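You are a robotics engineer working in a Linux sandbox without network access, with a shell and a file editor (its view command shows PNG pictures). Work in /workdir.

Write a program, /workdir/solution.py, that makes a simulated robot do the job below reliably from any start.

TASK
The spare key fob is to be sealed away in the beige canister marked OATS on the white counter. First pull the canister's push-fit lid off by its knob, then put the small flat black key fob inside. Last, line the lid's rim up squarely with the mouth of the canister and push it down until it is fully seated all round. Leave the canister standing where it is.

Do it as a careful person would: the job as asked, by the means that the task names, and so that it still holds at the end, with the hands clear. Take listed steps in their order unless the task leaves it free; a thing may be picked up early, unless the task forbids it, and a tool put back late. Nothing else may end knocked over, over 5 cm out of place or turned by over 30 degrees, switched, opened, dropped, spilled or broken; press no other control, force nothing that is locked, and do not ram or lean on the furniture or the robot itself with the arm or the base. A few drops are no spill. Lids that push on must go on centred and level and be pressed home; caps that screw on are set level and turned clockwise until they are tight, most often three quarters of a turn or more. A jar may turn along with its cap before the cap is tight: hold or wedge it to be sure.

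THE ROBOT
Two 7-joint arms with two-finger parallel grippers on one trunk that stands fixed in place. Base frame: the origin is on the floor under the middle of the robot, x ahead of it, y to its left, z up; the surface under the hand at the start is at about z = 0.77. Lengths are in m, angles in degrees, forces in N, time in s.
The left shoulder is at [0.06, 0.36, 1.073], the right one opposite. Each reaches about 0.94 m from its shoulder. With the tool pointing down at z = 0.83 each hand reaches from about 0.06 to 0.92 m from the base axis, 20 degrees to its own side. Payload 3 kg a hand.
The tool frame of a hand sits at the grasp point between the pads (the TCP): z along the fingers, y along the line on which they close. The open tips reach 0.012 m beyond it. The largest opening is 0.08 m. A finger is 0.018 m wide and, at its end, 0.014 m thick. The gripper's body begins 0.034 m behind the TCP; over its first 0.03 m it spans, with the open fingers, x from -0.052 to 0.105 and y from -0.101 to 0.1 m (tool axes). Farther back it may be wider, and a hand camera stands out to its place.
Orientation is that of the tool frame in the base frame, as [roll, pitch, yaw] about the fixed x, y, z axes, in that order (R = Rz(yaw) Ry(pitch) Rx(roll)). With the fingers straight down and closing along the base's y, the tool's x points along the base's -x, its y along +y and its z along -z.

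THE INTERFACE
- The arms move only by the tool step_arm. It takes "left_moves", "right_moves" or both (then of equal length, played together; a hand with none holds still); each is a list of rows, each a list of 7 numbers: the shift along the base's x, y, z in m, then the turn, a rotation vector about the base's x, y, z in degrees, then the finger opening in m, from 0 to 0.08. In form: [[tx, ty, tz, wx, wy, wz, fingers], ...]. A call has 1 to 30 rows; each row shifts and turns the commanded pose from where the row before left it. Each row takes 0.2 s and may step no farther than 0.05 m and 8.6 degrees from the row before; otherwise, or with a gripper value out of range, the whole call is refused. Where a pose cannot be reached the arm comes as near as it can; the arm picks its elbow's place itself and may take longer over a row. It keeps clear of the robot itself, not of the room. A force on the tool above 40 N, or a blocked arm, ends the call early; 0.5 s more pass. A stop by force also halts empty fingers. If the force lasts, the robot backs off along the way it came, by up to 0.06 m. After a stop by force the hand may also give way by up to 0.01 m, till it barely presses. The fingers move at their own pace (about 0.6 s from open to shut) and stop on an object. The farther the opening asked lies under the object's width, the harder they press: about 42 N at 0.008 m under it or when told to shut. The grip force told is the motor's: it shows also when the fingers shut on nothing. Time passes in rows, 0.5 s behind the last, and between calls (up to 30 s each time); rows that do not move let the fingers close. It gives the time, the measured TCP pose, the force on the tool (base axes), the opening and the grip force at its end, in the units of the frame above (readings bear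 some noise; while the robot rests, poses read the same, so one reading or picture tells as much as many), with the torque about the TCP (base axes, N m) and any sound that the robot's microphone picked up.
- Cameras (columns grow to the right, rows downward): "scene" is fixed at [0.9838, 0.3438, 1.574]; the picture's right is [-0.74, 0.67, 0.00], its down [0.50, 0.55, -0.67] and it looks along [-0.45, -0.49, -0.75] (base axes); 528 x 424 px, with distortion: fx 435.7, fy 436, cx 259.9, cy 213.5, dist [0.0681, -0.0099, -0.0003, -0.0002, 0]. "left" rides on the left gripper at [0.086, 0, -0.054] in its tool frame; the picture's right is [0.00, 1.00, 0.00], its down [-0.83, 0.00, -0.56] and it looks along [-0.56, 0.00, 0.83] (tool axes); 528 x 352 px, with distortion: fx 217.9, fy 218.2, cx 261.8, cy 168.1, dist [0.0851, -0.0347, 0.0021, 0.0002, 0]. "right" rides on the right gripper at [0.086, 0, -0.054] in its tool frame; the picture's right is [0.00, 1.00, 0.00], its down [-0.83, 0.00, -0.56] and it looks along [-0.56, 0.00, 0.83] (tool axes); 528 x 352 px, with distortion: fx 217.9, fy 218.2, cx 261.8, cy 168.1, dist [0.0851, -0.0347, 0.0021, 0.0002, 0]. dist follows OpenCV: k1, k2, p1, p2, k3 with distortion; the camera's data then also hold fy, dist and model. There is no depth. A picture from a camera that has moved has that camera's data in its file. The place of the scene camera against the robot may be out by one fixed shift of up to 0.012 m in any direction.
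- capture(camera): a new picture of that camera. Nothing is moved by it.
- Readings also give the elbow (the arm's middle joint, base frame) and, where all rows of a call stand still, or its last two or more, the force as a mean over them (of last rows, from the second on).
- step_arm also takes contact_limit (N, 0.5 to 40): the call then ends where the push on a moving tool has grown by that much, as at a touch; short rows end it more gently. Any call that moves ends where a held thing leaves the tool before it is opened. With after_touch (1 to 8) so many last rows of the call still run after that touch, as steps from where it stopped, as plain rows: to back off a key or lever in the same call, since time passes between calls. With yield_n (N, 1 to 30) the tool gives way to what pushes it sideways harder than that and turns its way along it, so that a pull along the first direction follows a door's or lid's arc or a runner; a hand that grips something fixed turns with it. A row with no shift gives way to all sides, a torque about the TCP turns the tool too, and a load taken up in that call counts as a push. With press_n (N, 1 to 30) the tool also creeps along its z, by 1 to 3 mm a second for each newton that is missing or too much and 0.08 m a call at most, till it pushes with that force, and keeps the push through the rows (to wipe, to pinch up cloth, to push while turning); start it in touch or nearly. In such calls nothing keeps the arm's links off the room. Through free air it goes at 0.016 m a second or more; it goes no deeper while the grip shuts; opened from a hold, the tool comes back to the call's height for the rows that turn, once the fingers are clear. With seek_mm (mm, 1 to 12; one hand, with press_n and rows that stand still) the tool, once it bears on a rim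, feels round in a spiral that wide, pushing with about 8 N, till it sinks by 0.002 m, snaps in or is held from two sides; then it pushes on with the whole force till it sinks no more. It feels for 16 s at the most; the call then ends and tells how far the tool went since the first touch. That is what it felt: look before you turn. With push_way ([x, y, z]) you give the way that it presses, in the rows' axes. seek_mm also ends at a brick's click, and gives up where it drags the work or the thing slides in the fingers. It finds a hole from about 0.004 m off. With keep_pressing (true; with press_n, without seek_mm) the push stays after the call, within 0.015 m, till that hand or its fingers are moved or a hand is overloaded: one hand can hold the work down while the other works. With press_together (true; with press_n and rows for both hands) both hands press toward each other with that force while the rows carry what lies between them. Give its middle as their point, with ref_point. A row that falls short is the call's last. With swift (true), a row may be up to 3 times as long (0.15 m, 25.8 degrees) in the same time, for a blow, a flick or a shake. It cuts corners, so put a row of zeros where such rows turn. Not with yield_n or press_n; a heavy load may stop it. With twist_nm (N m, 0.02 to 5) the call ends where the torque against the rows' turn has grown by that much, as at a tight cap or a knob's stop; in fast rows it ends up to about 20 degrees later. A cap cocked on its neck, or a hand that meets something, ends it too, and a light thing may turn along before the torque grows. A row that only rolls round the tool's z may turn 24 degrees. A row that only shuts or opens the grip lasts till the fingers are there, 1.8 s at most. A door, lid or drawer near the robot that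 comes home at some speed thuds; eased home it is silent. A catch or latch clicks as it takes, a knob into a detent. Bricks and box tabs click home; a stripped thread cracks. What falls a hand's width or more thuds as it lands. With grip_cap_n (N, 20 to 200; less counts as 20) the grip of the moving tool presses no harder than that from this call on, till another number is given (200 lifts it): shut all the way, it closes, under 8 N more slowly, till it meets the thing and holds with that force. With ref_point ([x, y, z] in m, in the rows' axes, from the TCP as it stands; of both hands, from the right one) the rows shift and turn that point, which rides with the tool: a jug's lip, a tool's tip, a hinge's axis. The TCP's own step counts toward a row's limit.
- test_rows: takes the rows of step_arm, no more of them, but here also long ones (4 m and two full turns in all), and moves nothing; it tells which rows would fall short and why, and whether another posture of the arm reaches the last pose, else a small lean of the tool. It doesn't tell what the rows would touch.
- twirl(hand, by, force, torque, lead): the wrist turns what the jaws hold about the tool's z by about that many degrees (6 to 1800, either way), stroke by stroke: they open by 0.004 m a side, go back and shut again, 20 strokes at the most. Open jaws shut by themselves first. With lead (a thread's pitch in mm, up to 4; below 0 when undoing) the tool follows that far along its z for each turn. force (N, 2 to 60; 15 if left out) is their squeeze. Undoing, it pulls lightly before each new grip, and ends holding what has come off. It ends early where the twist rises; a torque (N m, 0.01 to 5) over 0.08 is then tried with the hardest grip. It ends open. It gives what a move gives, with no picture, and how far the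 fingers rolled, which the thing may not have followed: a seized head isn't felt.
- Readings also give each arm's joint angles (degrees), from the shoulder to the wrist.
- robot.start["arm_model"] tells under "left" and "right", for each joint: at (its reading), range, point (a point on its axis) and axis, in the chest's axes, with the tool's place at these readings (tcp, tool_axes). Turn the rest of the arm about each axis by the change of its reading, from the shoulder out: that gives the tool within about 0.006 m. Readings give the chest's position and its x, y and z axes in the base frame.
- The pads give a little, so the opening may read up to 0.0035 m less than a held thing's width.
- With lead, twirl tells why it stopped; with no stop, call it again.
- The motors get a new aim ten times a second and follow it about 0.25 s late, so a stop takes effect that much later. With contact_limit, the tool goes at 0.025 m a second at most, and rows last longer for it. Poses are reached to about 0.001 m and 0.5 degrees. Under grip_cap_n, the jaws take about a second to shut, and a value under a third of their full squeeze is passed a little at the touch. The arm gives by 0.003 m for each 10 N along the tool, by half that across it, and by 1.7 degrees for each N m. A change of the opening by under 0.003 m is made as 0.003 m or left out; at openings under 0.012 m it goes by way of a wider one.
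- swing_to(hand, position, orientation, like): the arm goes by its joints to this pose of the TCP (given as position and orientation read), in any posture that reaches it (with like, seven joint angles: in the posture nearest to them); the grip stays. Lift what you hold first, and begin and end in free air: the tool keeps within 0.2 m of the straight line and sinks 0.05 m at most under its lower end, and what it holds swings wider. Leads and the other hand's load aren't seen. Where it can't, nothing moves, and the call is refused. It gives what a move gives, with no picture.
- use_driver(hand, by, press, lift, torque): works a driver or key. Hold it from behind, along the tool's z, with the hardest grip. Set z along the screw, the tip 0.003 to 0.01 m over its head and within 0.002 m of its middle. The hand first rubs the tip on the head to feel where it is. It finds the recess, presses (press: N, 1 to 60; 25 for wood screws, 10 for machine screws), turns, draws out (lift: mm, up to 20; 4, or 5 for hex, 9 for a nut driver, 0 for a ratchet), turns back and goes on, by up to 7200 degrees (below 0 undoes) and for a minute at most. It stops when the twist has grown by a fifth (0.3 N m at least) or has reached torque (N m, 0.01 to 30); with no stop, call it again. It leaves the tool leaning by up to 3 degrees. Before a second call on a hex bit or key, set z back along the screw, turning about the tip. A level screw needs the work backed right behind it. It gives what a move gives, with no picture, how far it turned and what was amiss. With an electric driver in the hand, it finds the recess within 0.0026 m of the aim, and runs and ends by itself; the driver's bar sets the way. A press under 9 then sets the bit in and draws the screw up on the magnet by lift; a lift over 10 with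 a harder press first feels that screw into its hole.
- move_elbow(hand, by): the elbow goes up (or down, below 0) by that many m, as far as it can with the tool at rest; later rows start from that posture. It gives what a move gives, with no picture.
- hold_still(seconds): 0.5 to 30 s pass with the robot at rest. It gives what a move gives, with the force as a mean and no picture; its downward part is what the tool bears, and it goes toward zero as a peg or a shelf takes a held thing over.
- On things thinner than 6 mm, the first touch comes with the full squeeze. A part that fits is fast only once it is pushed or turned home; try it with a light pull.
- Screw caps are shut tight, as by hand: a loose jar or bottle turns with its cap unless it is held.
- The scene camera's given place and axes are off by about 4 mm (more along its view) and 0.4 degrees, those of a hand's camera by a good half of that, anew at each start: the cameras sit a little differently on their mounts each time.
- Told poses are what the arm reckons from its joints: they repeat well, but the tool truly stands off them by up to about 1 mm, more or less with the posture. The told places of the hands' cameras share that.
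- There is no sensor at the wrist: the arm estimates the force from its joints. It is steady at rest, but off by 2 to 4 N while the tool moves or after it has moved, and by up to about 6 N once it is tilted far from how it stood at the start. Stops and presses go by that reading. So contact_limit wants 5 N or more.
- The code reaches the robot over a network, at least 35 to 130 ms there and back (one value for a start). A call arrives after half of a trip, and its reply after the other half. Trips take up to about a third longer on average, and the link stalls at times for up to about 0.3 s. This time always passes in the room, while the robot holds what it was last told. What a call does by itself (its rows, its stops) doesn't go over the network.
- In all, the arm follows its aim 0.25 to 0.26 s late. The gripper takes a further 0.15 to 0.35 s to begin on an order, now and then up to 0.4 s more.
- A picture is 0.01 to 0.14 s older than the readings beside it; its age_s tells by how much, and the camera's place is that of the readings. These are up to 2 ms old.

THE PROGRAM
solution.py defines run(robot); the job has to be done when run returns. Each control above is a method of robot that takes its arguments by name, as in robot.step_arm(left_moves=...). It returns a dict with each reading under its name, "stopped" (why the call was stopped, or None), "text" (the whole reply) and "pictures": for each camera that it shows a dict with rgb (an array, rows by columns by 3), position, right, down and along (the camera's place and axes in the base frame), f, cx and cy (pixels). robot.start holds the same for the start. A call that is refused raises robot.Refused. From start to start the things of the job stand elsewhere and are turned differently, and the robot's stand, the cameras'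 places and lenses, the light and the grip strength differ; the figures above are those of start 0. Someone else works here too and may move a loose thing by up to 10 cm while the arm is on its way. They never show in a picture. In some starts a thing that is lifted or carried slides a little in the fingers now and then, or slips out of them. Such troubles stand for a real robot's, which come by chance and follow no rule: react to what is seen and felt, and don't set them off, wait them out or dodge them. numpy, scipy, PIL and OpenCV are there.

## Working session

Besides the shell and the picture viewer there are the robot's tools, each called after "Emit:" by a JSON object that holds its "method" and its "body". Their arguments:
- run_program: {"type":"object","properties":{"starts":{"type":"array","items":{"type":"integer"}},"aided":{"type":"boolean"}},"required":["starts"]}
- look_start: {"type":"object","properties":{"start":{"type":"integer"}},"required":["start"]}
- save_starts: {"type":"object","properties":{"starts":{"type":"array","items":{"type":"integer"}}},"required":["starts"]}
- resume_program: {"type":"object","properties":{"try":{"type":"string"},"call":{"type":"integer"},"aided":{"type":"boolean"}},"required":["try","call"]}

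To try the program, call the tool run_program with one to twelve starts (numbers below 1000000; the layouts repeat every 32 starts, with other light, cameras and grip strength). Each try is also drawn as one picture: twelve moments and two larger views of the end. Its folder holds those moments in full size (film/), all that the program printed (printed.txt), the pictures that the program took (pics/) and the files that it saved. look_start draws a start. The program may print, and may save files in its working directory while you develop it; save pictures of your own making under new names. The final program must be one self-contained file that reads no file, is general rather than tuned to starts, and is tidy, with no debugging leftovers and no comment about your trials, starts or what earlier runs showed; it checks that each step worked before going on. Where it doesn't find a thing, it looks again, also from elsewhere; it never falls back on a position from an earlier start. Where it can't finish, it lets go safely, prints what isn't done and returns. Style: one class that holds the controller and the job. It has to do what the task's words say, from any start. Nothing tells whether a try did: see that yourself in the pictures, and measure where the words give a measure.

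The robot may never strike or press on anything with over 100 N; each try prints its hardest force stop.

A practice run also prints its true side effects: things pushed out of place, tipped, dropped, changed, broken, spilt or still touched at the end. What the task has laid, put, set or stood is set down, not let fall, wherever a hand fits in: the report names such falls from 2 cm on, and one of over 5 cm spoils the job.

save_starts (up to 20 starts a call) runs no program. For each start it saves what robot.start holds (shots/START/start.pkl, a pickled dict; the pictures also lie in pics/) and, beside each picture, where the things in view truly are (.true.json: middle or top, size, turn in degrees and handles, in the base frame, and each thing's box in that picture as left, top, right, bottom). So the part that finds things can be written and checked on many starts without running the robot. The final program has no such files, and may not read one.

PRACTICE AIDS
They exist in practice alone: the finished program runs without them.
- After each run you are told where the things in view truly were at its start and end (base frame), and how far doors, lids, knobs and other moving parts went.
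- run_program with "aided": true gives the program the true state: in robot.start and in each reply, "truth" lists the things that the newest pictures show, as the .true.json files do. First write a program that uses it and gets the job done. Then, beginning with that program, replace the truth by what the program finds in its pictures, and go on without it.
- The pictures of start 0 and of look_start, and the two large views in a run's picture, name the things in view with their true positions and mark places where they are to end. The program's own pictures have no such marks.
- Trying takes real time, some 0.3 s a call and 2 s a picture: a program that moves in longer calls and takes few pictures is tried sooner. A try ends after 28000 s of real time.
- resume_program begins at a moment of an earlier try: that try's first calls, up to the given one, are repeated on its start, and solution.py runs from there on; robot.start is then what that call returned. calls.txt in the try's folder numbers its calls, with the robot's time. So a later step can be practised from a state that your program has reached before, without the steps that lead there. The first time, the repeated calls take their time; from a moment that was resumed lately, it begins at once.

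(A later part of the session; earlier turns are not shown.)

View /workdir/dev/t.png

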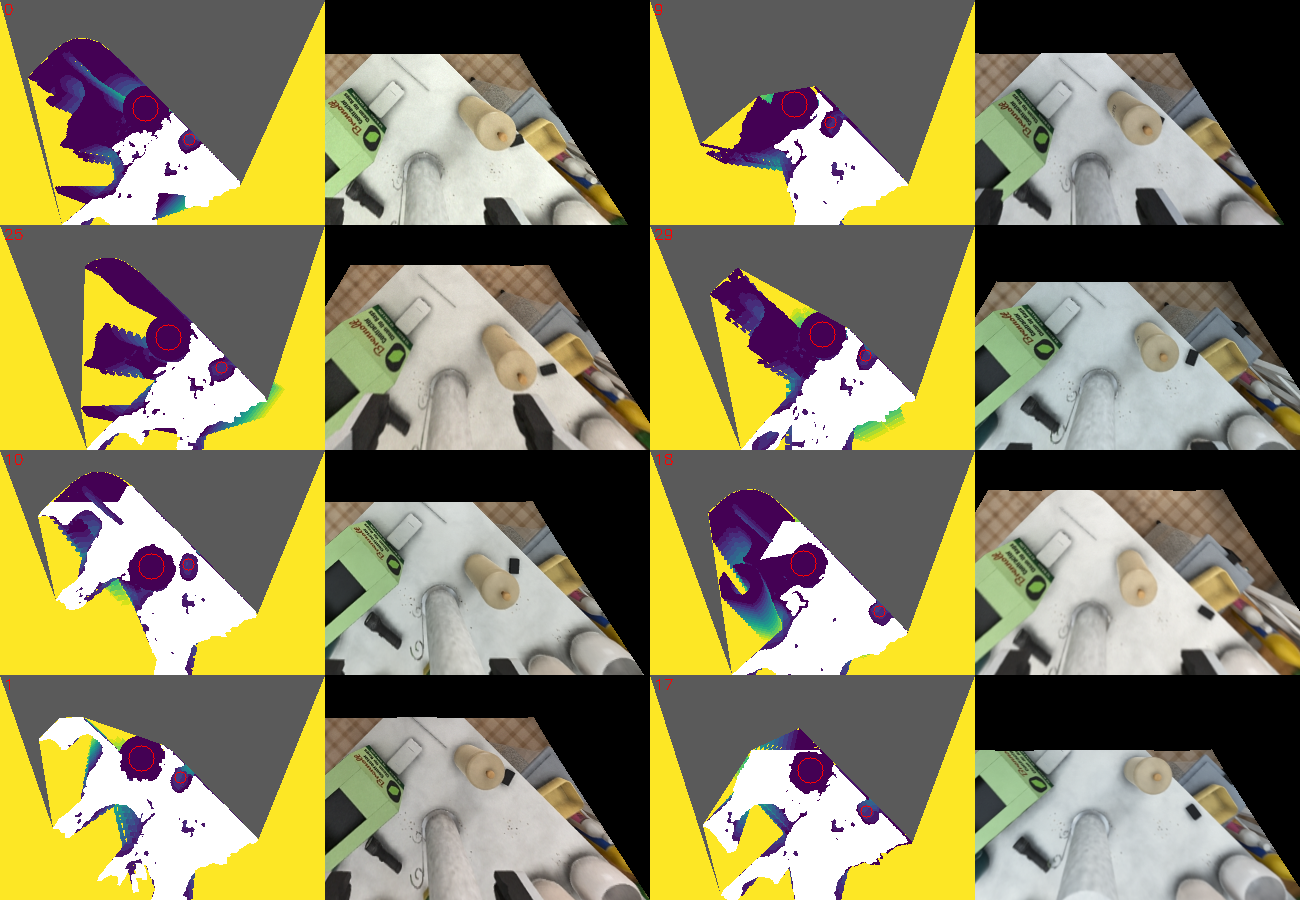

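```bash
cd /workdir/dev && sed -n 1,330p clean.py
```

```text
"""Pull the lid off the oats canister, put the key fob in and press the lid home again.

A pose is [x, y, z, yaw, lean, roll] in metres and degrees. A hand's own frame is its tool frame set
upright: z points from the grasp point to the wrist, the fingers close along y, the camera sits at -x.
"""
import itertools
import re
from types import SimpleNamespace

import cv2
import numpy as np
from scipy.spatial.transform import Rotation

# The robot.
SIDE = {"left": 1, "right": -1}
SHOULDER = {hand: np.array([0.06, 0.36 * side, 1.073]) for hand, side in SIDE.items()}
UPRIGHT = np.diag([-1.0, 1.0, -1.0])
CAMERA = np.array([-0.086, 0.0, 0.054])
UPPER_ARM, FOREARM, FOREARM_BEND = 0.3266, 0.3928, np.radians(12.1)
WRIST_UP, WRIST_BACK = 0.207, 0.088
WRIST_REACH = 0.714
WRIST_TWIST = (-203, 113)

# The things. The lid's frame is at the middle of its knob, the canister's at the middle of its mouth.
COUNTER = 0.77
CAN_RADIUS, MOUTH_RADIUS, CAN_HEIGHT = 0.0532, 0.0524, 0.135
LID_RADIUS, LID_OVERLAP = 0.055, 0.014
LID_PROFILE = [(0, 0), (0.055, 0), (0.055, 0.0158), (0.0527, 0.0185), (0.0486, 0.0213), (0.03, 0.0252), (0, 0.0268)]
KNOB_UP, KNOB_RADIUS, KNOB_HALF_HEIGHT = 0.039, 0.0108, 0.007
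FOB_SIZE = np.array([0.060, 0.035, 0.012])
RIM = COUNTER + CAN_HEIGHT
KNOB_SEATED = RIM - LID_OVERLAP + KNOB_UP
KNOB_LYING = COUNTER + KNOB_UP
FOB_LYING = COUNTER + FOB_SIZE[2] / 2

# Shades as ranges of log brightness, log red/blue and log red/green, all against the counter's white.
SHADES = {
    "white": ((-0.5, 0.4), (-0.1, 0.1), (-0.06, 0.06)),
    "beige": ((-0.9, 0.2), (0.12, 0.47), (0.02, 0.2)),
    "wood": ((-1.3, 0.1), (0.42, 0.95), (0.13, 0.4)),
    "black": ((-9, -0.8), (-0.4, 0.4), (-0.3, 0.3)),
    "dim": ((-9, -0.75), (-0.4, 0.8), (-0.3, 0.4)),
    "light": ((-0.75, 9), (-9, 9), (-9, 9)),
}

# Seen from above, each thing is a patch of one shade within a ring of another: (shade, radius from, radius to).
CUES = {
    "lid": (("wood", 0, 0.008), ("beige", 0.018, 0.035)),
    "canister": (("dim", 0.02, 0.048), ("light", 0.058, 0.07)),
    "fob": (("black", 0, 0.016), ("white", 0.042, 0.055)),
}

# The forms in which a thing may show: its height there, the yaws to try, how far a fit may move each part
# of its pose, and the share of its outline that has to lie on edges.
FORMS = {
    "lid": {
        "closed": (KNOB_SEATED, (0,), (0.02, 0.02, 0.0005, 0.01, 0.2, 0.2), 0.65),
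        "loose": (KNOB_SEATED + 0.008, (0,), (0.02, 0.02, 0.01, 0.01, 6, 6), 0.65),
        "lying": (KNOB_LYING, (0,), (0.02, 0.02, 0.002, 0.01, 3, 3), 0.75),
    },
    "canister": {"open": (RIM, (0,), (0.02, 0.02, 0.0005, 0.01, 0.3, 0.3), 0.65)},
    "fob": {"flat": (FOB_LYING, (0, 45, 90, 135), (0.02, 0.02, 0.0002, 60, 0.1, 0.1), 0.8)},
}
ENOUGH_OUTLINE = 90

# The work space, as a grid of cells with levels above the counter.
CELL = 0.004
CORNER = np.array([0.25, -0.7])
GRID = np.stack(np.meshgrid(np.arange(225), np.arange(325), indexing="ij"), -1) * CELL + CORNER
IN_REACH = np.min([np.linalg.norm(GRID - shoulder[:2], axis=2) for shoulder in SHOULDER.values()], 0) < 0.95
LEVELS = np.arange(0, 0.4, 0.025)

HOVER = RIM + 0.085
HIGH = 1.2
RELEASE = 0.006
KNOB_GRIP = 0.003
KNOB_OPENING = 0.05
TOUCH = 6.0
PRESS, PRESS_MOST = 15.0, 36.0
ATTEMPTS = 6


class SealFob:
    """The controller and the job. A step that goes wrong raises RuntimeError and is tried again."""

    def __init__(self, robot):
        self.robot = robot
        self.state = robot.start
        self.opening = {hand: 0.08 for hand in SIDE}
        self.mount = {hand: np.zeros(3) for hand in SIDE}
        self.models = self.make_models()
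        self.things = {}
        self.held = None
        self.snapped = True
        self.fob_was_lifted = False
        self.bare = np.zeros(GRID.shape[:2], bool)
        self.heights = np.full(GRID.shape[:2], np.inf)
        self.counter = np.ones(GRID.shape[:2], bool)
        self.gangway = np.zeros(GRID.shape[:2], bool)

    # ---------------------------------------------------------------- geometry

    @staticmethod
    def turn(pose):
        """The rotation matrix of one pose or of many."""
        return Rotation.from_euler("ZYX", np.asarray(pose)[..., 3:] * [1, -1, 1], degrees=True).as_matrix()

    @staticmethod
    def angles(matrix, near):
        """Yaw, lean and roll of a rotation, with the yaw counted on from a nearby one."""
        yaw, pitch, roll = Rotation.from_matrix(matrix).as_euler("ZYX", degrees=True)
        return np.array([near + (yaw - near + 180) % 360 - 180, -pitch, roll])

    @staticmethod
    def unit(vectors):
        return vectors / (np.linalg.norm(vectors, axis=-1, keepdims=True) + 1e-12)

    @staticmethod
    def apart(a, b):
        """The distance between places as seen from above."""
        return np.hypot(a[..., 0] - b[..., 0], a[..., 1] - b[..., 1])

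    @staticmethod
    def shifted(pose, up):
        return pose + [0, 0, up, 0, 0, 0]

    @staticmethod
    def raised(pose):
        """The pose lifted to the height at which the hands travel."""
        return np.concatenate([pose[..., :2], np.maximum(pose[..., 2:3], HOVER), pose[..., 3:]], -1)

    @staticmethod
    def bearing(hand, place):
        away = place[..., :2] - SHOULDER[hand][:2]
        return np.degrees(np.arctan2(away[..., 1], away[..., 0]))

    def to_base(self, points, pose):
        return points @ np.swapaxes(self.turn(pose), -1, -2) + pose[..., None, :3]

    def to_own(self, points, pose):
        return (points - pose[:3]) @ self.turn(pose)

    def compose(self, outer, inner):
        """A pose that is given within another one, in the base frame."""
        rotation = self.turn(outer) @ self.turn(inner)
        return np.r_[outer[:3] + self.turn(outer) @ inner[:3], self.angles(rotation, outer[3] + inner[3])]

    def inverse(self, pose):
        return np.r_[self.to_own(np.zeros(3), pose), self.angles(self.turn(pose).T, -pose[3])]

    @staticmethod
    def make_models():
        """Each form as solids, the topmost first, each with its shade."""
        def solid(profile, count, outline=lambda cos, sin: 1.0):
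            angle = np.arange(count) * 2 * np.pi / count
            ring = np.c_[np.cos(angle), np.sin(angle)] * np.reshape(outline(np.cos(angle), np.sin(angle)), (-1, 1))
            return np.array([np.c_[radius * ring, np.full(count, z)] for radius, z in profile])

        def rounded_box(cos, sin):
            return ((2 * cos / FOB_SIZE[0]) ** 10 + (2 * sin / FOB_SIZE[1]) ** 10) ** -0.1

        half = FOB_SIZE[2] / 2
        arc = np.linspace(0, np.pi, 9)
        knob = solid(zip(KNOB_RADIUS * np.sin(arc), -KNOB_HALF_HEIGHT * np.cos(arc)), 24)
        cap = solid([(radius, z - KNOB_UP) for radius, z in LID_PROFILE], 96)
        mouth = solid([(0, -1e-6), (MOUTH_RADIUS, 0), (0, 1e-6)], 96)
        wall = solid([(0, -CAN_HEIGHT), *((CAN_RADIUS, z) for z in np.linspace(-CAN_HEIGHT, 0, 20)), (0, 0)], 48)
        fob = solid([(0, -half), (0.95, -half), (1, -half / 2), (1, half / 2), (0.95, half), (0, half)],
                    64, rounded_box)
        lid = [(knob, "wood"), (cap, "beige")]
        return {
            "closed": [(knob, "wood"), (cap[1:], "beige"), (wall + [0, 0, RIM - KNOB_SEATED], "beige")],
            "loose": lid, "lying": lid, "open": [(mouth, "dim"), (wall, "beige")], "flat": [(fob, "black")],
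        }

    @staticmethod
    def block(lower, upper, spacing):
        """Points on the solid between two level rectangles, each (z, x from, x to, y from, y to)."""
        sizes = (upper[0] - lower[0], lower[2] - lower[1], lower[4] - lower[3])
        steps = [np.linspace(0, 1, 2 + int(abs(size) / spacing)) for size in sizes]
        shares = np.stack(np.meshgrid(*steps), -1).reshape(-1, 3)
        up, along, across = shares[(shares % 1 == 0).any(1)].T
        z, x0, x1, y0, y1 = np.outer(lower, 1 - up) + np.outer(upper, up)
        return np.c_[x0 + (x1 - x0) * along, y0 + (y1 - y0) * across, z]

    def finger_blocks(self, opening, spacing=0.006):
        blocks = []
        for side in (1, -1):
            tip, pad, root = [(z, -0.0095, 0.0095, side * (opening / 2 + inner), side * (opening / 2 + outer))
                              for z, inner, outer in ((-0.012, 0, 0.0145), (0.008, 0, 0.016), (0.04, 0.012, 0.034))]
            blocks += [self.block(tip, pad, spacing), self.block(pad, root, spacing)]
        return blocks

    def body_blocks(self, spacing=0.012):
        """The gripper's housing, its plug, the camera and the wrist."""
        boxes = [(0.034, 0.10, -0.032, 0.032, 0.102), (0.040, 0.10, 0.025, 0.053, 0.025),
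                 (0.034, 0.08, -0.107, -0.032, 0.025), (0.10, 0.30, -0.05, 0.05, 0.05)]
        return [self.block((z0, x0, x1, -y, y), (z1, x0, x1, -y, y), spacing) for z0, z1, x0, x1, y in boxes]

    # ---------------------------------------------------------------- pictures

    @staticmethod
    def project(view, points):
        """The pixels of base-frame points; those that the lens can't show land far outside the picture."""
        x, y, depth = np.moveaxis((points - view.eye) @ view.axes.T, -1, 0)
        x, y = x / np.maximum(depth, 1e-3), y / np.maximum(depth, 1e-3)
        k1, k2, p1, p2, k3 = view.dist
        r = x * x + y * y
        gain = 1 + r * (k1 + r * (k2 + r * k3))
        bent = np.stack([x * gain + 2 * p1 * x * y + p2 * (r + 2 * x * x),
                         y * gain + 2 * p2 * x * y + p1 * (r + 2 * y * y)], -1)
        return np.where(((r < 2.5) & (depth > 1e-3))[..., None], bent * view.focal + view.centre, -1e4)

    @staticmethod
    def sample(image, pixels):
        """The image's values at a table of pixels, NaN outside it."""
        return cv2.remap(np.ascontiguousarray(image, np.float32), pixels.astype(np.float32), None,
                         cv2.INTER_LINEAR, borderValue=(np.nan,) * 4)

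    def from_above(self, view, image, height):
        return self.sample(image, self.project(view, np.dstack([GRID, np.full(GRID.shape[:2], height)])))

    def covered(self, view, points, margin=3):
        """The mask of what a convex solid covers in the picture."""
        mask = np.zeros(view.tone.shape[:2], np.uint8)
        pixels = self.project(view, points.reshape(-1, 3))
        pixels = np.rint(pixels[pixels[:, 0] > -1e3]).astype(np.int32)
        if len(pixels) > 2:
            hull = cv2.convexHull(pixels)
            cv2.fillConvexPoly(mask, hull, 1)
            if margin:
                cv2.polylines(mask, [hull], True, int(margin > 0), 2 * abs(margin))
        return mask > 0

    def look(self, camera, picture=None):
        """A picture with its camera, its shades against the white of the counter, and what the hands hide."""
        if picture is None:
            picture = self.robot.capture(camera=camera)["pictures"][camera]
        view = SimpleNamespace(
            camera=camera, eye=np.array(picture["position"], float), dist=picture.get("dist", np.zeros(5)),
            axes=np.array([picture["right"], picture["down"], picture["along"]]),
            focal=np.array([picture["f"], picture.get("fy", picture["f"])]),
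            centre=np.array([picture["cx"], picture["cy"]]))
        if camera in SIDE:
            view.eye += self.turn(self.pose(camera)) @ self.mount[camera]

        rgb = cv2.GaussianBlur(picture["rgb"].astype(np.float32), (0, 0), 0.6)
        logs = np.log(cv2.GaussianBlur(rgb, (0, 0), 0.8) + 4)
        top = self.from_above(view, logs, COUNTER).reshape(-1, 3)
        white = np.median(top[top.mean(1) > np.nanpercentile(top.mean(1), 95) - 0.15], 0)
        view.tone = (logs - white) @ np.array([[1 / 3, 1, 1], [1 / 3, 0, -1], [1 / 3, -1, 0]], np.float32)
        view.rgb = rgb / np.exp(white)

        view.hidden = np.zeros(rgb.shape[:2], bool)
        for hand in SIDE:
            blocks = self.finger_blocks(self.width(hand), 0.02) + (self.body_blocks(0.05) if hand != camera else [])
            for block in blocks:
                view.hidden |= self.covered(view, self.to_base(block, self.pose(hand)), 4)
        return view

    def outline(self, view, form, pose, hidden):
        """The visible pieces of an outline, as point pairs in the thing's frame, and which bound a dark part."""
        eye = self.to_own(view.eye, pose)
        pieces, dark = [], []
        for mesh, shade in self.models[form]:
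            beside = np.roll(mesh, -1, 1)
            normals = np.cross(beside[1:] - mesh[:-1], mesh[1:] - beside[:-1])
            facing = (normals * (eye - (mesh[1:] + beside[:-1]) / 2)).sum(-1) > 0
            level, upright = facing[1:] != facing[:-1], facing != np.roll(facing, 1, 1)
            ends = np.stack([np.r_[mesh[1:-1][level], mesh[:-1][upright]],
                             np.r_[beside[1:-1][level], mesh[1:][upright]]], 1)
            pixels = self.project(view, self.to_base(ends.mean(1), pose))
            visible = self.sample(hidden, pixels[None])[0] == 0
            pieces.append(ends[visible])
            dark.append(np.full(visible.sum(), shade in ("black", "dim")))
            hidden = hidden | self.covered(view, self.to_base(mesh, pose))
        return np.concatenate(pieces), np.concatenate(dark)

    def edges(self, view, pixels, normals, dark, search):
        """How far along each outward normal the strongest edge lies, and whether it is a clear one."""
        def strength(values):
            rise = np.nan_to_num(values[:, 8:] - values[:, :-8])
            grey = rise.mean(2) / 2
            return np.where(dark[:, None], grey, np.hypot(grey, rise[..., 0] - rise[..., 2]))

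        steps = np.arange(-search - 1, search + 1.01, 0.25)
        lines = pixels[:, None] + steps[:, None] * normals[:, None]
        tangents = normals[:, None, ::-1] * [1.5, -1.5]
        profile = np.mean([self.sample(view.rgb, lines + k * tangents) for k in (-1, 0, 1)], 0)
        coarse = strength(profile) * (~dark[:, None] | (profile[:, :-8].mean(2) < 0.55))
        near = abs(np.arange(coarse.shape[1]) - coarse.argmax(1)[:, None]) <= 7
        # Blur spreads an edge evenly to both sides only in linear light.
        fine = strength(profile ** 2.2) * near
        weight = np.maximum(fine - 0.7 * fine.max(1, keepdims=True), 0) + 1e-12
        return (weight * steps[4:-4]).sum(1) / weight.sum(1), coarse.max(1) > 0.025

    def fit(self, view, outline, pose, spread, searches):
        """Move a pose till its outline lies on edges; also gives the matched share and length (pixels) of it."""
        prior, pose, spread = np.array(pose, float), np.array(pose, float), np.array(spread, float)
        nudges = np.diag([1e-4] * 3 + [0.1] * 3)
        for search in searches:
            ends, dark = outline(pose)
            if len(ends) < 8:
                return pose, 0.0, 0.0
            points = ends.mean(1)
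            pixels = self.project(view, self.to_base(points, pose))
            span = np.diff(self.project(view, self.to_base(ends, pose)), axis=1)[:, 0]
            length = np.minimum(np.linalg.norm(span, axis=1), 6)
            normals = self.unit(span[:, ::-1] * [1, -1])
            inside = self.project(view, self.to_base(points * [0.9, 0.9, 1], pose))
            normals *= np.where(((pixels - inside) * normals).sum(1) < 0, -1, 1)[:, None]
            offset, clear = self.edges(view, pixels, normals, dark, search)
            moved = self.project(view, self.to_base(points, pose + nudges)) - pixels
            slope = (moved * normals).sum(-1).T / nudges.diagonal() * spread
            miss = np.zeros(len(offset))
            for _ in range(6):
                weight = clear * length / 10 / (1 + (4 * miss / search) ** 2)
                step = np.linalg.solve(slope.T @ (slope * weight[:, None]) + np.eye(6),
                                       slope.T @ (weight * offset) + (prior - pose) / spread)
                miss = offset - slope @ step
            pose += step * spread
        matched = (length * (clear & (abs(miss) < 0.8))).sum()
        return pose, matched / length.sum(), matched

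    def hull_points(self, name):
        return np.concatenate([mesh[:, ::4].reshape(-1, 3) for mesh, _ in self.models[list(FORMS[name])[-1]]])

    def hidden_from(self, view, name, height):
        """What the hands and the other, higher things hide in the picture."""
        hidden = view.hidden
```

```bash
cd /workdir/dev && sed -n 330,680p clean.py
```

```text
        hidden = view.hidden
        for other, pose in self.things.items():
            if other != name and pose[2] > height:
                hidden = hidden | self.covered(view, self.to_base(self.hull_points(other), pose))
        return hidden

    def measure(self, view, name, form, pose):
        """Fit a thing to a picture; gives its pose and a score in pixels, 0 where shape or shade are wrong."""
        _, _, spread, least_share = FORMS[name][form]
        hidden = self.hidden_from(view, name, pose[2])
        pose, share, matched = self.fit(view, lambda at: self.outline(view, form, at, hidden), pose,
                                        spread, (9, 6, 4, 2.5, 2.5, 2.5))
        if share < least_share or matched < 30:
            return pose, 0.0
        for mesh, shade in self.models[form]:
            area = self.covered(view, self.to_base(mesh, pose), -1)
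            shown = self.of_shade(view, shade)[area & ~hidden]
            if len(shown) > 8 and shown.mean() < 0.45:
                return pose, 0.0
            hidden = hidden | area
        return pose, matched * share ** 2

    @staticmethod
    def of_shade(view, shade):
        low, high = np.transpose(SHADES[shade])
        return ((view.tone > low) & (view.tone < high)).all(2)

    @staticmethod
    def mean_around(image, inner, outer):
        """For each cell, the mean of the known values from one radius to another; NaN where few are known."""
        steps = np.arange(-int(outer / CELL), int(outer / CELL) + 1) * CELL
        radius = np.hypot(*np.meshgrid(steps, steps))
        kernel = ((radius >= inner) & (radius <= outer)).astype(np.float32)
        known = cv2.filter2D(np.isfinite(image).astype(np.float32), -1, kernel, borderType=cv2.BORDER_CONSTANT)
        total = cv2.filter2D(np.nan_to_num(image).astype(np.float32), -1, kernel, borderType=cv2.BORDER_CONSTANT)
        return np.where(known > 0.4 * kernel.sum(), total / np.maximum(known, 1), np.nan)

    def detect(self, view, name):
        """All sightings of a thing in a picture."""
        sightings = []
        for form, (height, yaws, _, _) in FORMS[name].items():
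            hidden = self.hidden_from(view, name, height)
            likeness = (IN_REACH & self.counter).astype(np.float32)
            for shade, inner, outer in CUES[name]:
                top = self.from_above(view, np.where(hidden, np.nan, self.of_shade(view, shade)), height)
                likeness *= np.nan_to_num(self.mean_around(top, inner, outer))
            likeness = cv2.GaussianBlur(likeness, (0, 0), 0.7)
            peaks = (likeness > 0.3) & (likeness == cv2.dilate(likeness, np.ones((15, 15))))
            guesses = [np.r_[place, height, yaw, 0, 0]
                       for place in GRID[peaks][np.argsort(-likeness[peaks])[:4]] for yaw in yaws]
            if name in self.things:
                guesses.append(np.r_[self.things[name][:2], height, self.things[name][3], 0, 0])
            for guess in guesses:
                pose, score = self.measure(view, name, form, guess)
                if score:
                    sightings.append(SimpleNamespace(pose=pose, form=form, score=score, camera=view.camera))
        return sightings

    def agree(self, found):
        """Of the sightings in several pictures, the best one of the place that they support most."""
        for sighting in sum(found, []):
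            sighting.support = sum(max((other.score for other in others if self.apart(other.pose, sighting.pose) < 0.04
                                        and abs(other.pose[2] - sighting.pose[2]) < 0.04), default=0)
                                   for others in found)
        return max(sum(found, []), default=None,
                   key=lambda sighting: sighting.support + sighting.score * (0.1 if sighting.camera in SIDE else 0.01))

    def chart(self, views):
        """Mark the bare counter, and cut down the height of what may stand on it wherever it shows."""
        for view in views:
            smooth = cv2.GaussianBlur(view.tone[..., 0], (0, 0), 1.0)
            even = np.hypot(*np.gradient(smooth)) < 0.009
            plain = (self.of_shade(view, "white") & (smooth > -0.35) & even).astype(np.uint8)
            labels = cv2.connectedComponents(cv2.morphologyEx(plain, cv2.MORPH_OPEN, np.ones((5, 5))), None, 4)[1]
            top = np.nan_to_num(self.from_above(view, labels, COUNTER)).round().astype(int)
            votes = np.bincount(top.ravel(), ((1 + 10 * self.bare) * IN_REACH * (top > 0)).ravel())
            if votes.max() < 500:
                continue
            for level in LEVELS:
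                through = self.from_above(view, labels == votes.argmax(), COUNTER + level) > 0.5
                self.heights[through] = np.minimum(self.heights[through], level)
                if level == 0 and view.camera in SIDE:
                    self.bare |= through

        def hull(cells):
            return cv2.fillConvexPoly(np.zeros(self.bare.shape, np.uint8), cv2.convexHull(cells[:, ::-1].copy()), 1)

        cells = np.argwhere(self.heights == 0).astype(np.int32)
        if len(cells):
            near_corners = np.array([[0, 0], [0, self.bare.shape[1] - 1]], np.int32)
            self.counter = cv2.dilate(hull(cells), np.ones((15, 15))) > 0
            self.gangway = hull(np.r_[cells, near_corners]) > hull(cells)

    def calibrate(self, hand, picture):
        """Learn how the camera sits on its mount from where the black finger pads show."""
        view = self.look(hand, picture)
        inner, outer = self.width(hand) / 2 + 0.002, self.width(hand) / 2 + 0.009
        corners = np.array([(-0.0093, inner, -0.0092), (-0.0093, outer, -0.0092), (-0.0093, outer, 0.0047),
                            (0.0099, outer, 0.0047), (0.0099, inner, 0.0047)])
        marks = corners[:-1, None] + np.linspace(0.15, 0.85, 7)[:, None] * np.diff(corners, axis=0)[:, None]
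        ends = np.stack([marks[:, :-1], marks[:, 1:]], 2).reshape(-1, 2, 3)
        ends = np.r_[ends, ends * [1, -1, 1]]
        pose = self.pose(hand)
        seen, share, _ = self.fit(view, lambda at: (ends, np.ones(len(ends), bool)), pose,
                                  [0.004] * 3 + [0.01] * 3, (14, 10, 6, 3, 2, 2))
        if share > 0.4:
            self.mount[hand] -= self.to_own(seen[:3], pose)

    def note(self, name, sighting):
        self.things[name] = sighting.pose
        if sighting.form in ("closed", "loose"):
            self.things["canister"] = np.r_[sighting.pose[:2], RIM, 0, 0, 0]

    def pictures(self, first):
        """New pictures from the given camera, then from the others, then from other places."""
        for camera in sorted((*SIDE, "scene"), key=lambda camera: camera != first):
            yield self.look(camera)
        if self.held is None:
            for hand, side in SIDE.items():
                self.make_way(hand)
                for bearing in (-15 * side, -40 * side, 5 * side):
                    self.travel(hand, self.around(hand, 0.62, bearing, bearing))
                    yield self.look(hand)
                self.rest(hand)

    def locate(self, name, camera, view=None):
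        """Look for a thing till it has been seen well enough, and note where it is."""
        found, best = [], None
        for view in itertools.chain([view] if view else [], self.pictures(camera)):
            found.append(self.detect(view, name))
            best = self.agree(found)
            if best and best.support > ENOUGH_OUTLINE:
                break
        if best is None:
            raise RuntimeError(f"the {name} is not to be seen")
        self.note(name, best)
        return best

    def survey(self):
        """Get to know the cameras, the counter and the things on it from the first pictures."""
        pictures = self.robot.start["pictures"]
        for hand in SIDE:
            self.calibrate(hand, pictures[hand])
        views = [self.look(camera, pictures[camera]) for camera in (*SIDE, "scene")]
        self.chart(views)
        for name in ("lid", "fob"):
            best = self.agree([self.detect(view, name) for view in views])
            if best and best.support > ENOUGH_OUTLINE:
                self.note(name, best)

    # ---------------------------------------------------------------- choosing poses

    def strain(self, hand, poses):
        """For many poses, how far the wrist is from the shoulder and how far its last joint is turned."""
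        def dot(a, b):
            return (a * b).sum(-1, keepdims=True)

        ahead, _, up = np.moveaxis(self.turn(poses), -1, 0)
        top = poses[:, :3] + WRIST_UP * up - SHOULDER[hand]
        forearm = self.unit(top)
        for _ in range(10):
            outward = self.unit(forearm - dot(forearm, up) * up)
            wrist = top - WRIST_BACK * outward
            span = np.linalg.norm(wrist, axis=1, keepdims=True)
            line = wrist / span
            cosine = (span ** 2 + FOREARM ** 2 - UPPER_ARM ** 2) / (2 * span * FOREARM)
            bend = np.arccos(np.clip(cosine, -1, 1)) + FOREARM_BEND
            forearm = self.unit(forearm + line * np.cos(bend) - self.unit([0, 0, 1] - line[:, 2:] * line) * np.sin(bend))
        twist = np.degrees(np.arctan2(dot(np.cross(outward, ahead), up), dot(outward, ahead)))[:, 0]
        plain = poses[:, 3] - self.bearing(hand, poses)
        return span[:, 0], SIDE[hand] * (plain + (twist - plain + 180) % 360 - 180)

    def room(self):
        """For each level and cell, the distance to whatever else may stand there; below 0 inside it."""
        heights = np.where(self.gangway, 0, self.heights)
        distances = []
        for level in LEVELS:
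            taken = (heights > level + LEVELS[1]).astype(np.uint8)
            distances.append(cv2.distanceTransform(1 - taken, cv2.DIST_L2, 5) - cv2.distanceTransform(taken, cv2.DIST_L2, 5))
        return np.array(distances) * CELL

    def crowding(self, points):
        """A cost for each cloud of points, growing as it nears the other things on the counter."""
        room = self.room()
        cells = (points[..., [2, 0, 1]] - np.r_[COUNTER, CORNER]) / [LEVELS[1], CELL, CELL]
        cells = np.clip(cells.astype(int), 0, np.array(room.shape) - 1)
        distance = np.where(points[..., 2] < COUNTER + LEVELS[-1], room[tuple(np.moveaxis(cells, -1, 0))], 1)
        return 60 * np.clip(0.04 - distance.min(-1), 0, 0.2)

    def gap(self, points, target):
        """For each cloud of points, its distance from the canister's wall and, unless that is the aim, the lid."""
        radial = abs(self.apart(points, self.things["canister"]) - CAN_RADIUS)
        gap = np.hypot(radial, np.maximum(points[..., 2] - RIM, 0))
        if target != "lid" and "lid" in self.things:
            lid = self.things["lid"]
            radial = np.maximum(self.apart(points, lid) - LID_RADIUS, 0)
            gap = np.minimum(gap, np.hypot(radial, np.maximum(points[..., 2] - lid[2], 0)))
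        return gap.min(-1)

    def rate(self, hand, poses, opening, target, least_gap=0.01):
        """What each pose costs in strain and closeness to things; infinite where it can't be taken."""
        cost = abs(poses[:, 4]) / 15 + abs(poses[:, 3] - self.pose(hand)[3]) / 200
        for level in (poses, self.raised(poses)):
            span, twist = self.strain(hand, level)
            cost += 20 * np.maximum(span - 0.69, 0) + abs(twist) / 400
            cost[(span > WRIST_REACH) | (twist < WRIST_TWIST[0]) | (twist > WRIST_TWIST[1])] = np.inf
        usable = np.isfinite(cost)
        if usable.any():
            body = self.to_base(np.concatenate(self.body_blocks()), poses[usable])
            fingers = self.to_base(np.concatenate(self.finger_blocks(opening, 0.01)), poses[usable])
            gap = np.minimum(self.gap(body, target), self.gap(fingers, target))
            cost[usable] += 100 * np.maximum(2.5 * least_gap - gap, 0) + self.crowding(body[:, ::3])
            cost[usable] += np.where((gap < least_gap) | (body[..., 2].min(1) < COUNTER + 0.008), np.inf, 0)
        return cost

    def stances(self, hand, place, leans):
        """Hand poses at a place, for the given leans (first index) and all the yaws of the wrist (second index)."""
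        yaws = self.bearing(hand, place) + SIDE[hand] * np.arange(-210, 151, 10)
        return np.array([[[*place[:3], yaw, lean, 0] for yaw in yaws] for lean in leans])

    def knob_grasps(self, hand):
        """Ways to take the knob, with a lean that also lets the hand hold the lid level over the canister."""
        leans = np.arange(0, 25, 2)
        grasps = self.stances(hand, self.things["lid"], leans)
        grasps[..., 2] += KNOB_GRIP + 0.004 * np.sin(np.radians(grasps[..., 4]))
        seats = self.stances(hand, np.r_[self.things["canister"][:2], KNOB_SEATED + KNOB_GRIP], leans)
        grasp_cost, seat_cost = (self.rate(hand, poses.reshape(-1, 6), KNOB_OPENING, "lid").reshape(len(leans), -1)
                                 for poses in (grasps, seats))
        return grasps.reshape(-1, 6), ((grasp_cost + seat_cost.min(1, keepdims=True)) / 2).ravel()

    def fob_grasps(self, hand):
        """Ways to take the fob: best squarely across its middle, but askew or by its ends where reach demands it."""
        fob = self.things["fob"]
        bearing = self.bearing(hand, fob)
        leans = np.radians(np.arange(-48, 19, 3))
        heights = COUNTER + 0.002 + 0.012 * np.cos(leans) + 0.0095 * abs(np.sin(leans))
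        grasps, awkward = [], []
        for quarter, skew, nearer in itertools.product(range(-6, 7), (0, -10, 10, -20, 20, -30, 30), (0, 0.012)):
            square = (fob[3] - bearing) % 180 + 90 * quarter
            by_ends = quarter % 2
            if not -215 < SIDE[hand] * (square + skew) < 155 or by_ends and (abs(skew) > 10 or nearer):
                continue
            along = np.radians(bearing + square)
            place = fob[:2] - nearer * np.sign(np.cos(np.radians(square))) * np.array([np.cos(along), np.sin(along)])
            grasps += [[*place, z, bearing + square + skew, np.degrees(lean), 0] for lean, z in zip(leans, heights)]
            awkward += [4 * by_ends + (skew / 15) ** 2 + 50 * nearer] * len(leans)
        grasps = np.array(grasps)
        cost = self.rate(hand, grasps, 0.08, "fob") + awkward
        return grasps, cost + self.fob_releases(hand, FOB_SIZE[1], np.zeros(6))[1].min()

    def fob_releases(self, hand, width, grip):
        """Ways to hold the fob in the middle of the mouth, each as deep as the hand fits."""
        margin, opening = 0.005, width + RELEASE
        leans = np.arange(-48, 37, 4)
        poses = self.stances(hand, self.things["canister"], leans)
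        cloud = np.concatenate(self.finger_blocks(opening, 0.003) + self.body_blocks(0.008))
        for row, lean in zip(poses, leans):
            tipped = np.array([0, 0, 0, 0, lean, 0])
            middle = self.compose(tipped, grip)[:3] / 2 * [1, 1, 0]
            points = self.to_base(cloud, tipped) - middle
            radial = abs(np.hypot(points[:, 0], points[:, 1]) - CAN_RADIUS)
            near = radial < margin
            row[:, :3] -= self.turn(row * [0, 0, 0, 1, 0, 0]) @ middle
            row[:, 2] = RIM + np.max(np.sqrt(margin ** 2 - radial[near] ** 2) - points[near, 2])
        poses = poses.reshape(-1, 6)
        return poses, self.rate(hand, poses, opening, "fob", 0.002) + 60 * (poses[:, 2] - RIM + 0.025)

    def lid_holds(self, hand, places):
        """Ways to hold the lid level with its knob at the places, for several yaws each."""
        yaws = self.things["lid"][3] + np.arange(-90, 91, 15)
        hand_on_lid = self.inverse(self.held.grip)
        poses = np.array([self.compose(np.r_[place, yaw, 0, 0], hand_on_lid) for place in places for yaw in yaws])
        midway = self.raised(poses + self.pose(hand)) / 2
        midway[:, 2] = HOVER
        on_the_way = self.crowding(self.to_base(np.concatenate(self.body_blocks(0.03)), midway))
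        return poses, self.rate(hand, poses, KNOB_OPENING, "lid") + on_the_way

    def lid_rests(self, hand):
        """Ways to set the lid down on bare counter, near the canister but out of the way."""
        cost = 30 * (1 - np.nan_to_num(self.mean_around(self.bare.astype(np.float32), 0, LID_RADIUS + 0.02)))
        cost += 4 * self.apart(GRID, self.things["canister"])
        for name, least, ample in (("canister", 0.13, 0.18), ("fob", 0.12, 0.22)):
            if name in self.things:
                distance = self.apart(GRID, self.things[name])
                cost += np.where(distance < least, np.inf, 30 * np.maximum(ample - distance, 0))
        cost[self.apart(GRID, SHOULDER[hand]) > max(0.78, self.apart(self.pose(hand), SHOULDER[hand]))] = np.inf
        places, cost = GRID[::4, ::4].reshape(-1, 2), cost[::4, ::4].ravel()
        best = np.argsort(cost)[:40]
        poses, strain = self.lid_holds(hand, np.c_[places[best], np.full(len(best), KNOB_LYING)])
        return poses, strain + np.repeat(np.where(cost[best] < 12, cost[best], np.inf), len(poses) // len(best))

    def choose(self, options, purpose):
        """The cheapest hand and pose that the robot says it can reach; options maps hands to (poses, costs)."""
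        for hand in sorted(options, key=lambda hand: options[hand][1].min()):
            poses, cost = options[hand]
            for _ in range(12):
                if not np.isfinite(cost.min()):
                    break
                self.make_way(hand)
                pose = poses[cost.argmin()]
                rows = self.rows(hand, [*self.route(hand, pose), pose], 0.2, 40)
                if "every row is in reach" in self.robot.test_rows(**{f"{hand}_moves": rows})["text"]:
                    return hand, pose
                cost = np.where((abs(poses - pose) < [0.02, 0.02, 0.02, 12, 4, 4]).all(1), np.inf, cost)
        raise RuntimeError(f"there is no clear way to {purpose}")

    # ---------------------------------------------------------------- moving

    def pose(self, hand):
        tool = Rotation.from_euler("xyz", self.state[f"{hand}_orientation"], degrees=True).as_matrix()
        position = np.array(self.state[f"{hand}_position"])
        near = self.bearing(hand, position) + SIDE[hand] * self.state[f"{hand}_joint angles"][6]
        return np.r_[position, self.angles(tool @ UPRIGHT, near)]

    def width(self, hand):
        return self.state[f"{hand}_width"]

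    def push(self, hand):
        return self.state[f"{hand}_wrist_force"][2]

    def read(self, reply):
        """Take in a reply: the readings, the sounds of the lid, and whether a held thing is still there."""
        self.state = reply
        for sound in re.findall(r"\b(?:pop|snap)", " ".join(re.findall(r"heard:.*", reply["text"]))):
            self.snapped = sound == "snap"
        if self.held:
            self.things[self.held.name] = self.compose(self.pose(self.held.hand), self.held.grip)
            if self.width(self.held.hand) < 0.012:
                name, self.held = self.held.name, None
                raise RuntimeError(f"the {name} slipped from the fingers")

    def rows(self, hand, poses, pace, turn_pace=8.0):
        """Rows that lead from where the hand really is through the poses."""
        rows, here = [], self.pose(hand)
        for pose in poses:
            change = pose - here
            count = int(max(np.linalg.norm(change[:3]) / pace, abs(change[3:]).sum() / turn_pace)) + 1
            way = np.linspace(here, pose, count + 1)
            frames = Rotation.from_matrix(self.turn(way))
            turns = (frames[1:] * frames[:-1].inv()).as_rotvec(degrees=True)
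            rows += np.c_[np.diff(way[:, :3], axis=0), turns, np.full(count, self.opening[hand])].tolist()
            here = pose
        return rows

    def move(self, hand, *poses, pace=0.04, **limits):
        """Go through the poses; tells whether nothing stopped the hand."""
        rows = self.rows(hand, poses, pace)
        for first in range(0, len(rows), 30):
            self.read(self.robot.step_arm(**{f"{hand}_moves": rows[first:first + 30]}, **limits))
            if self.state["stopped"]:
                return False
```

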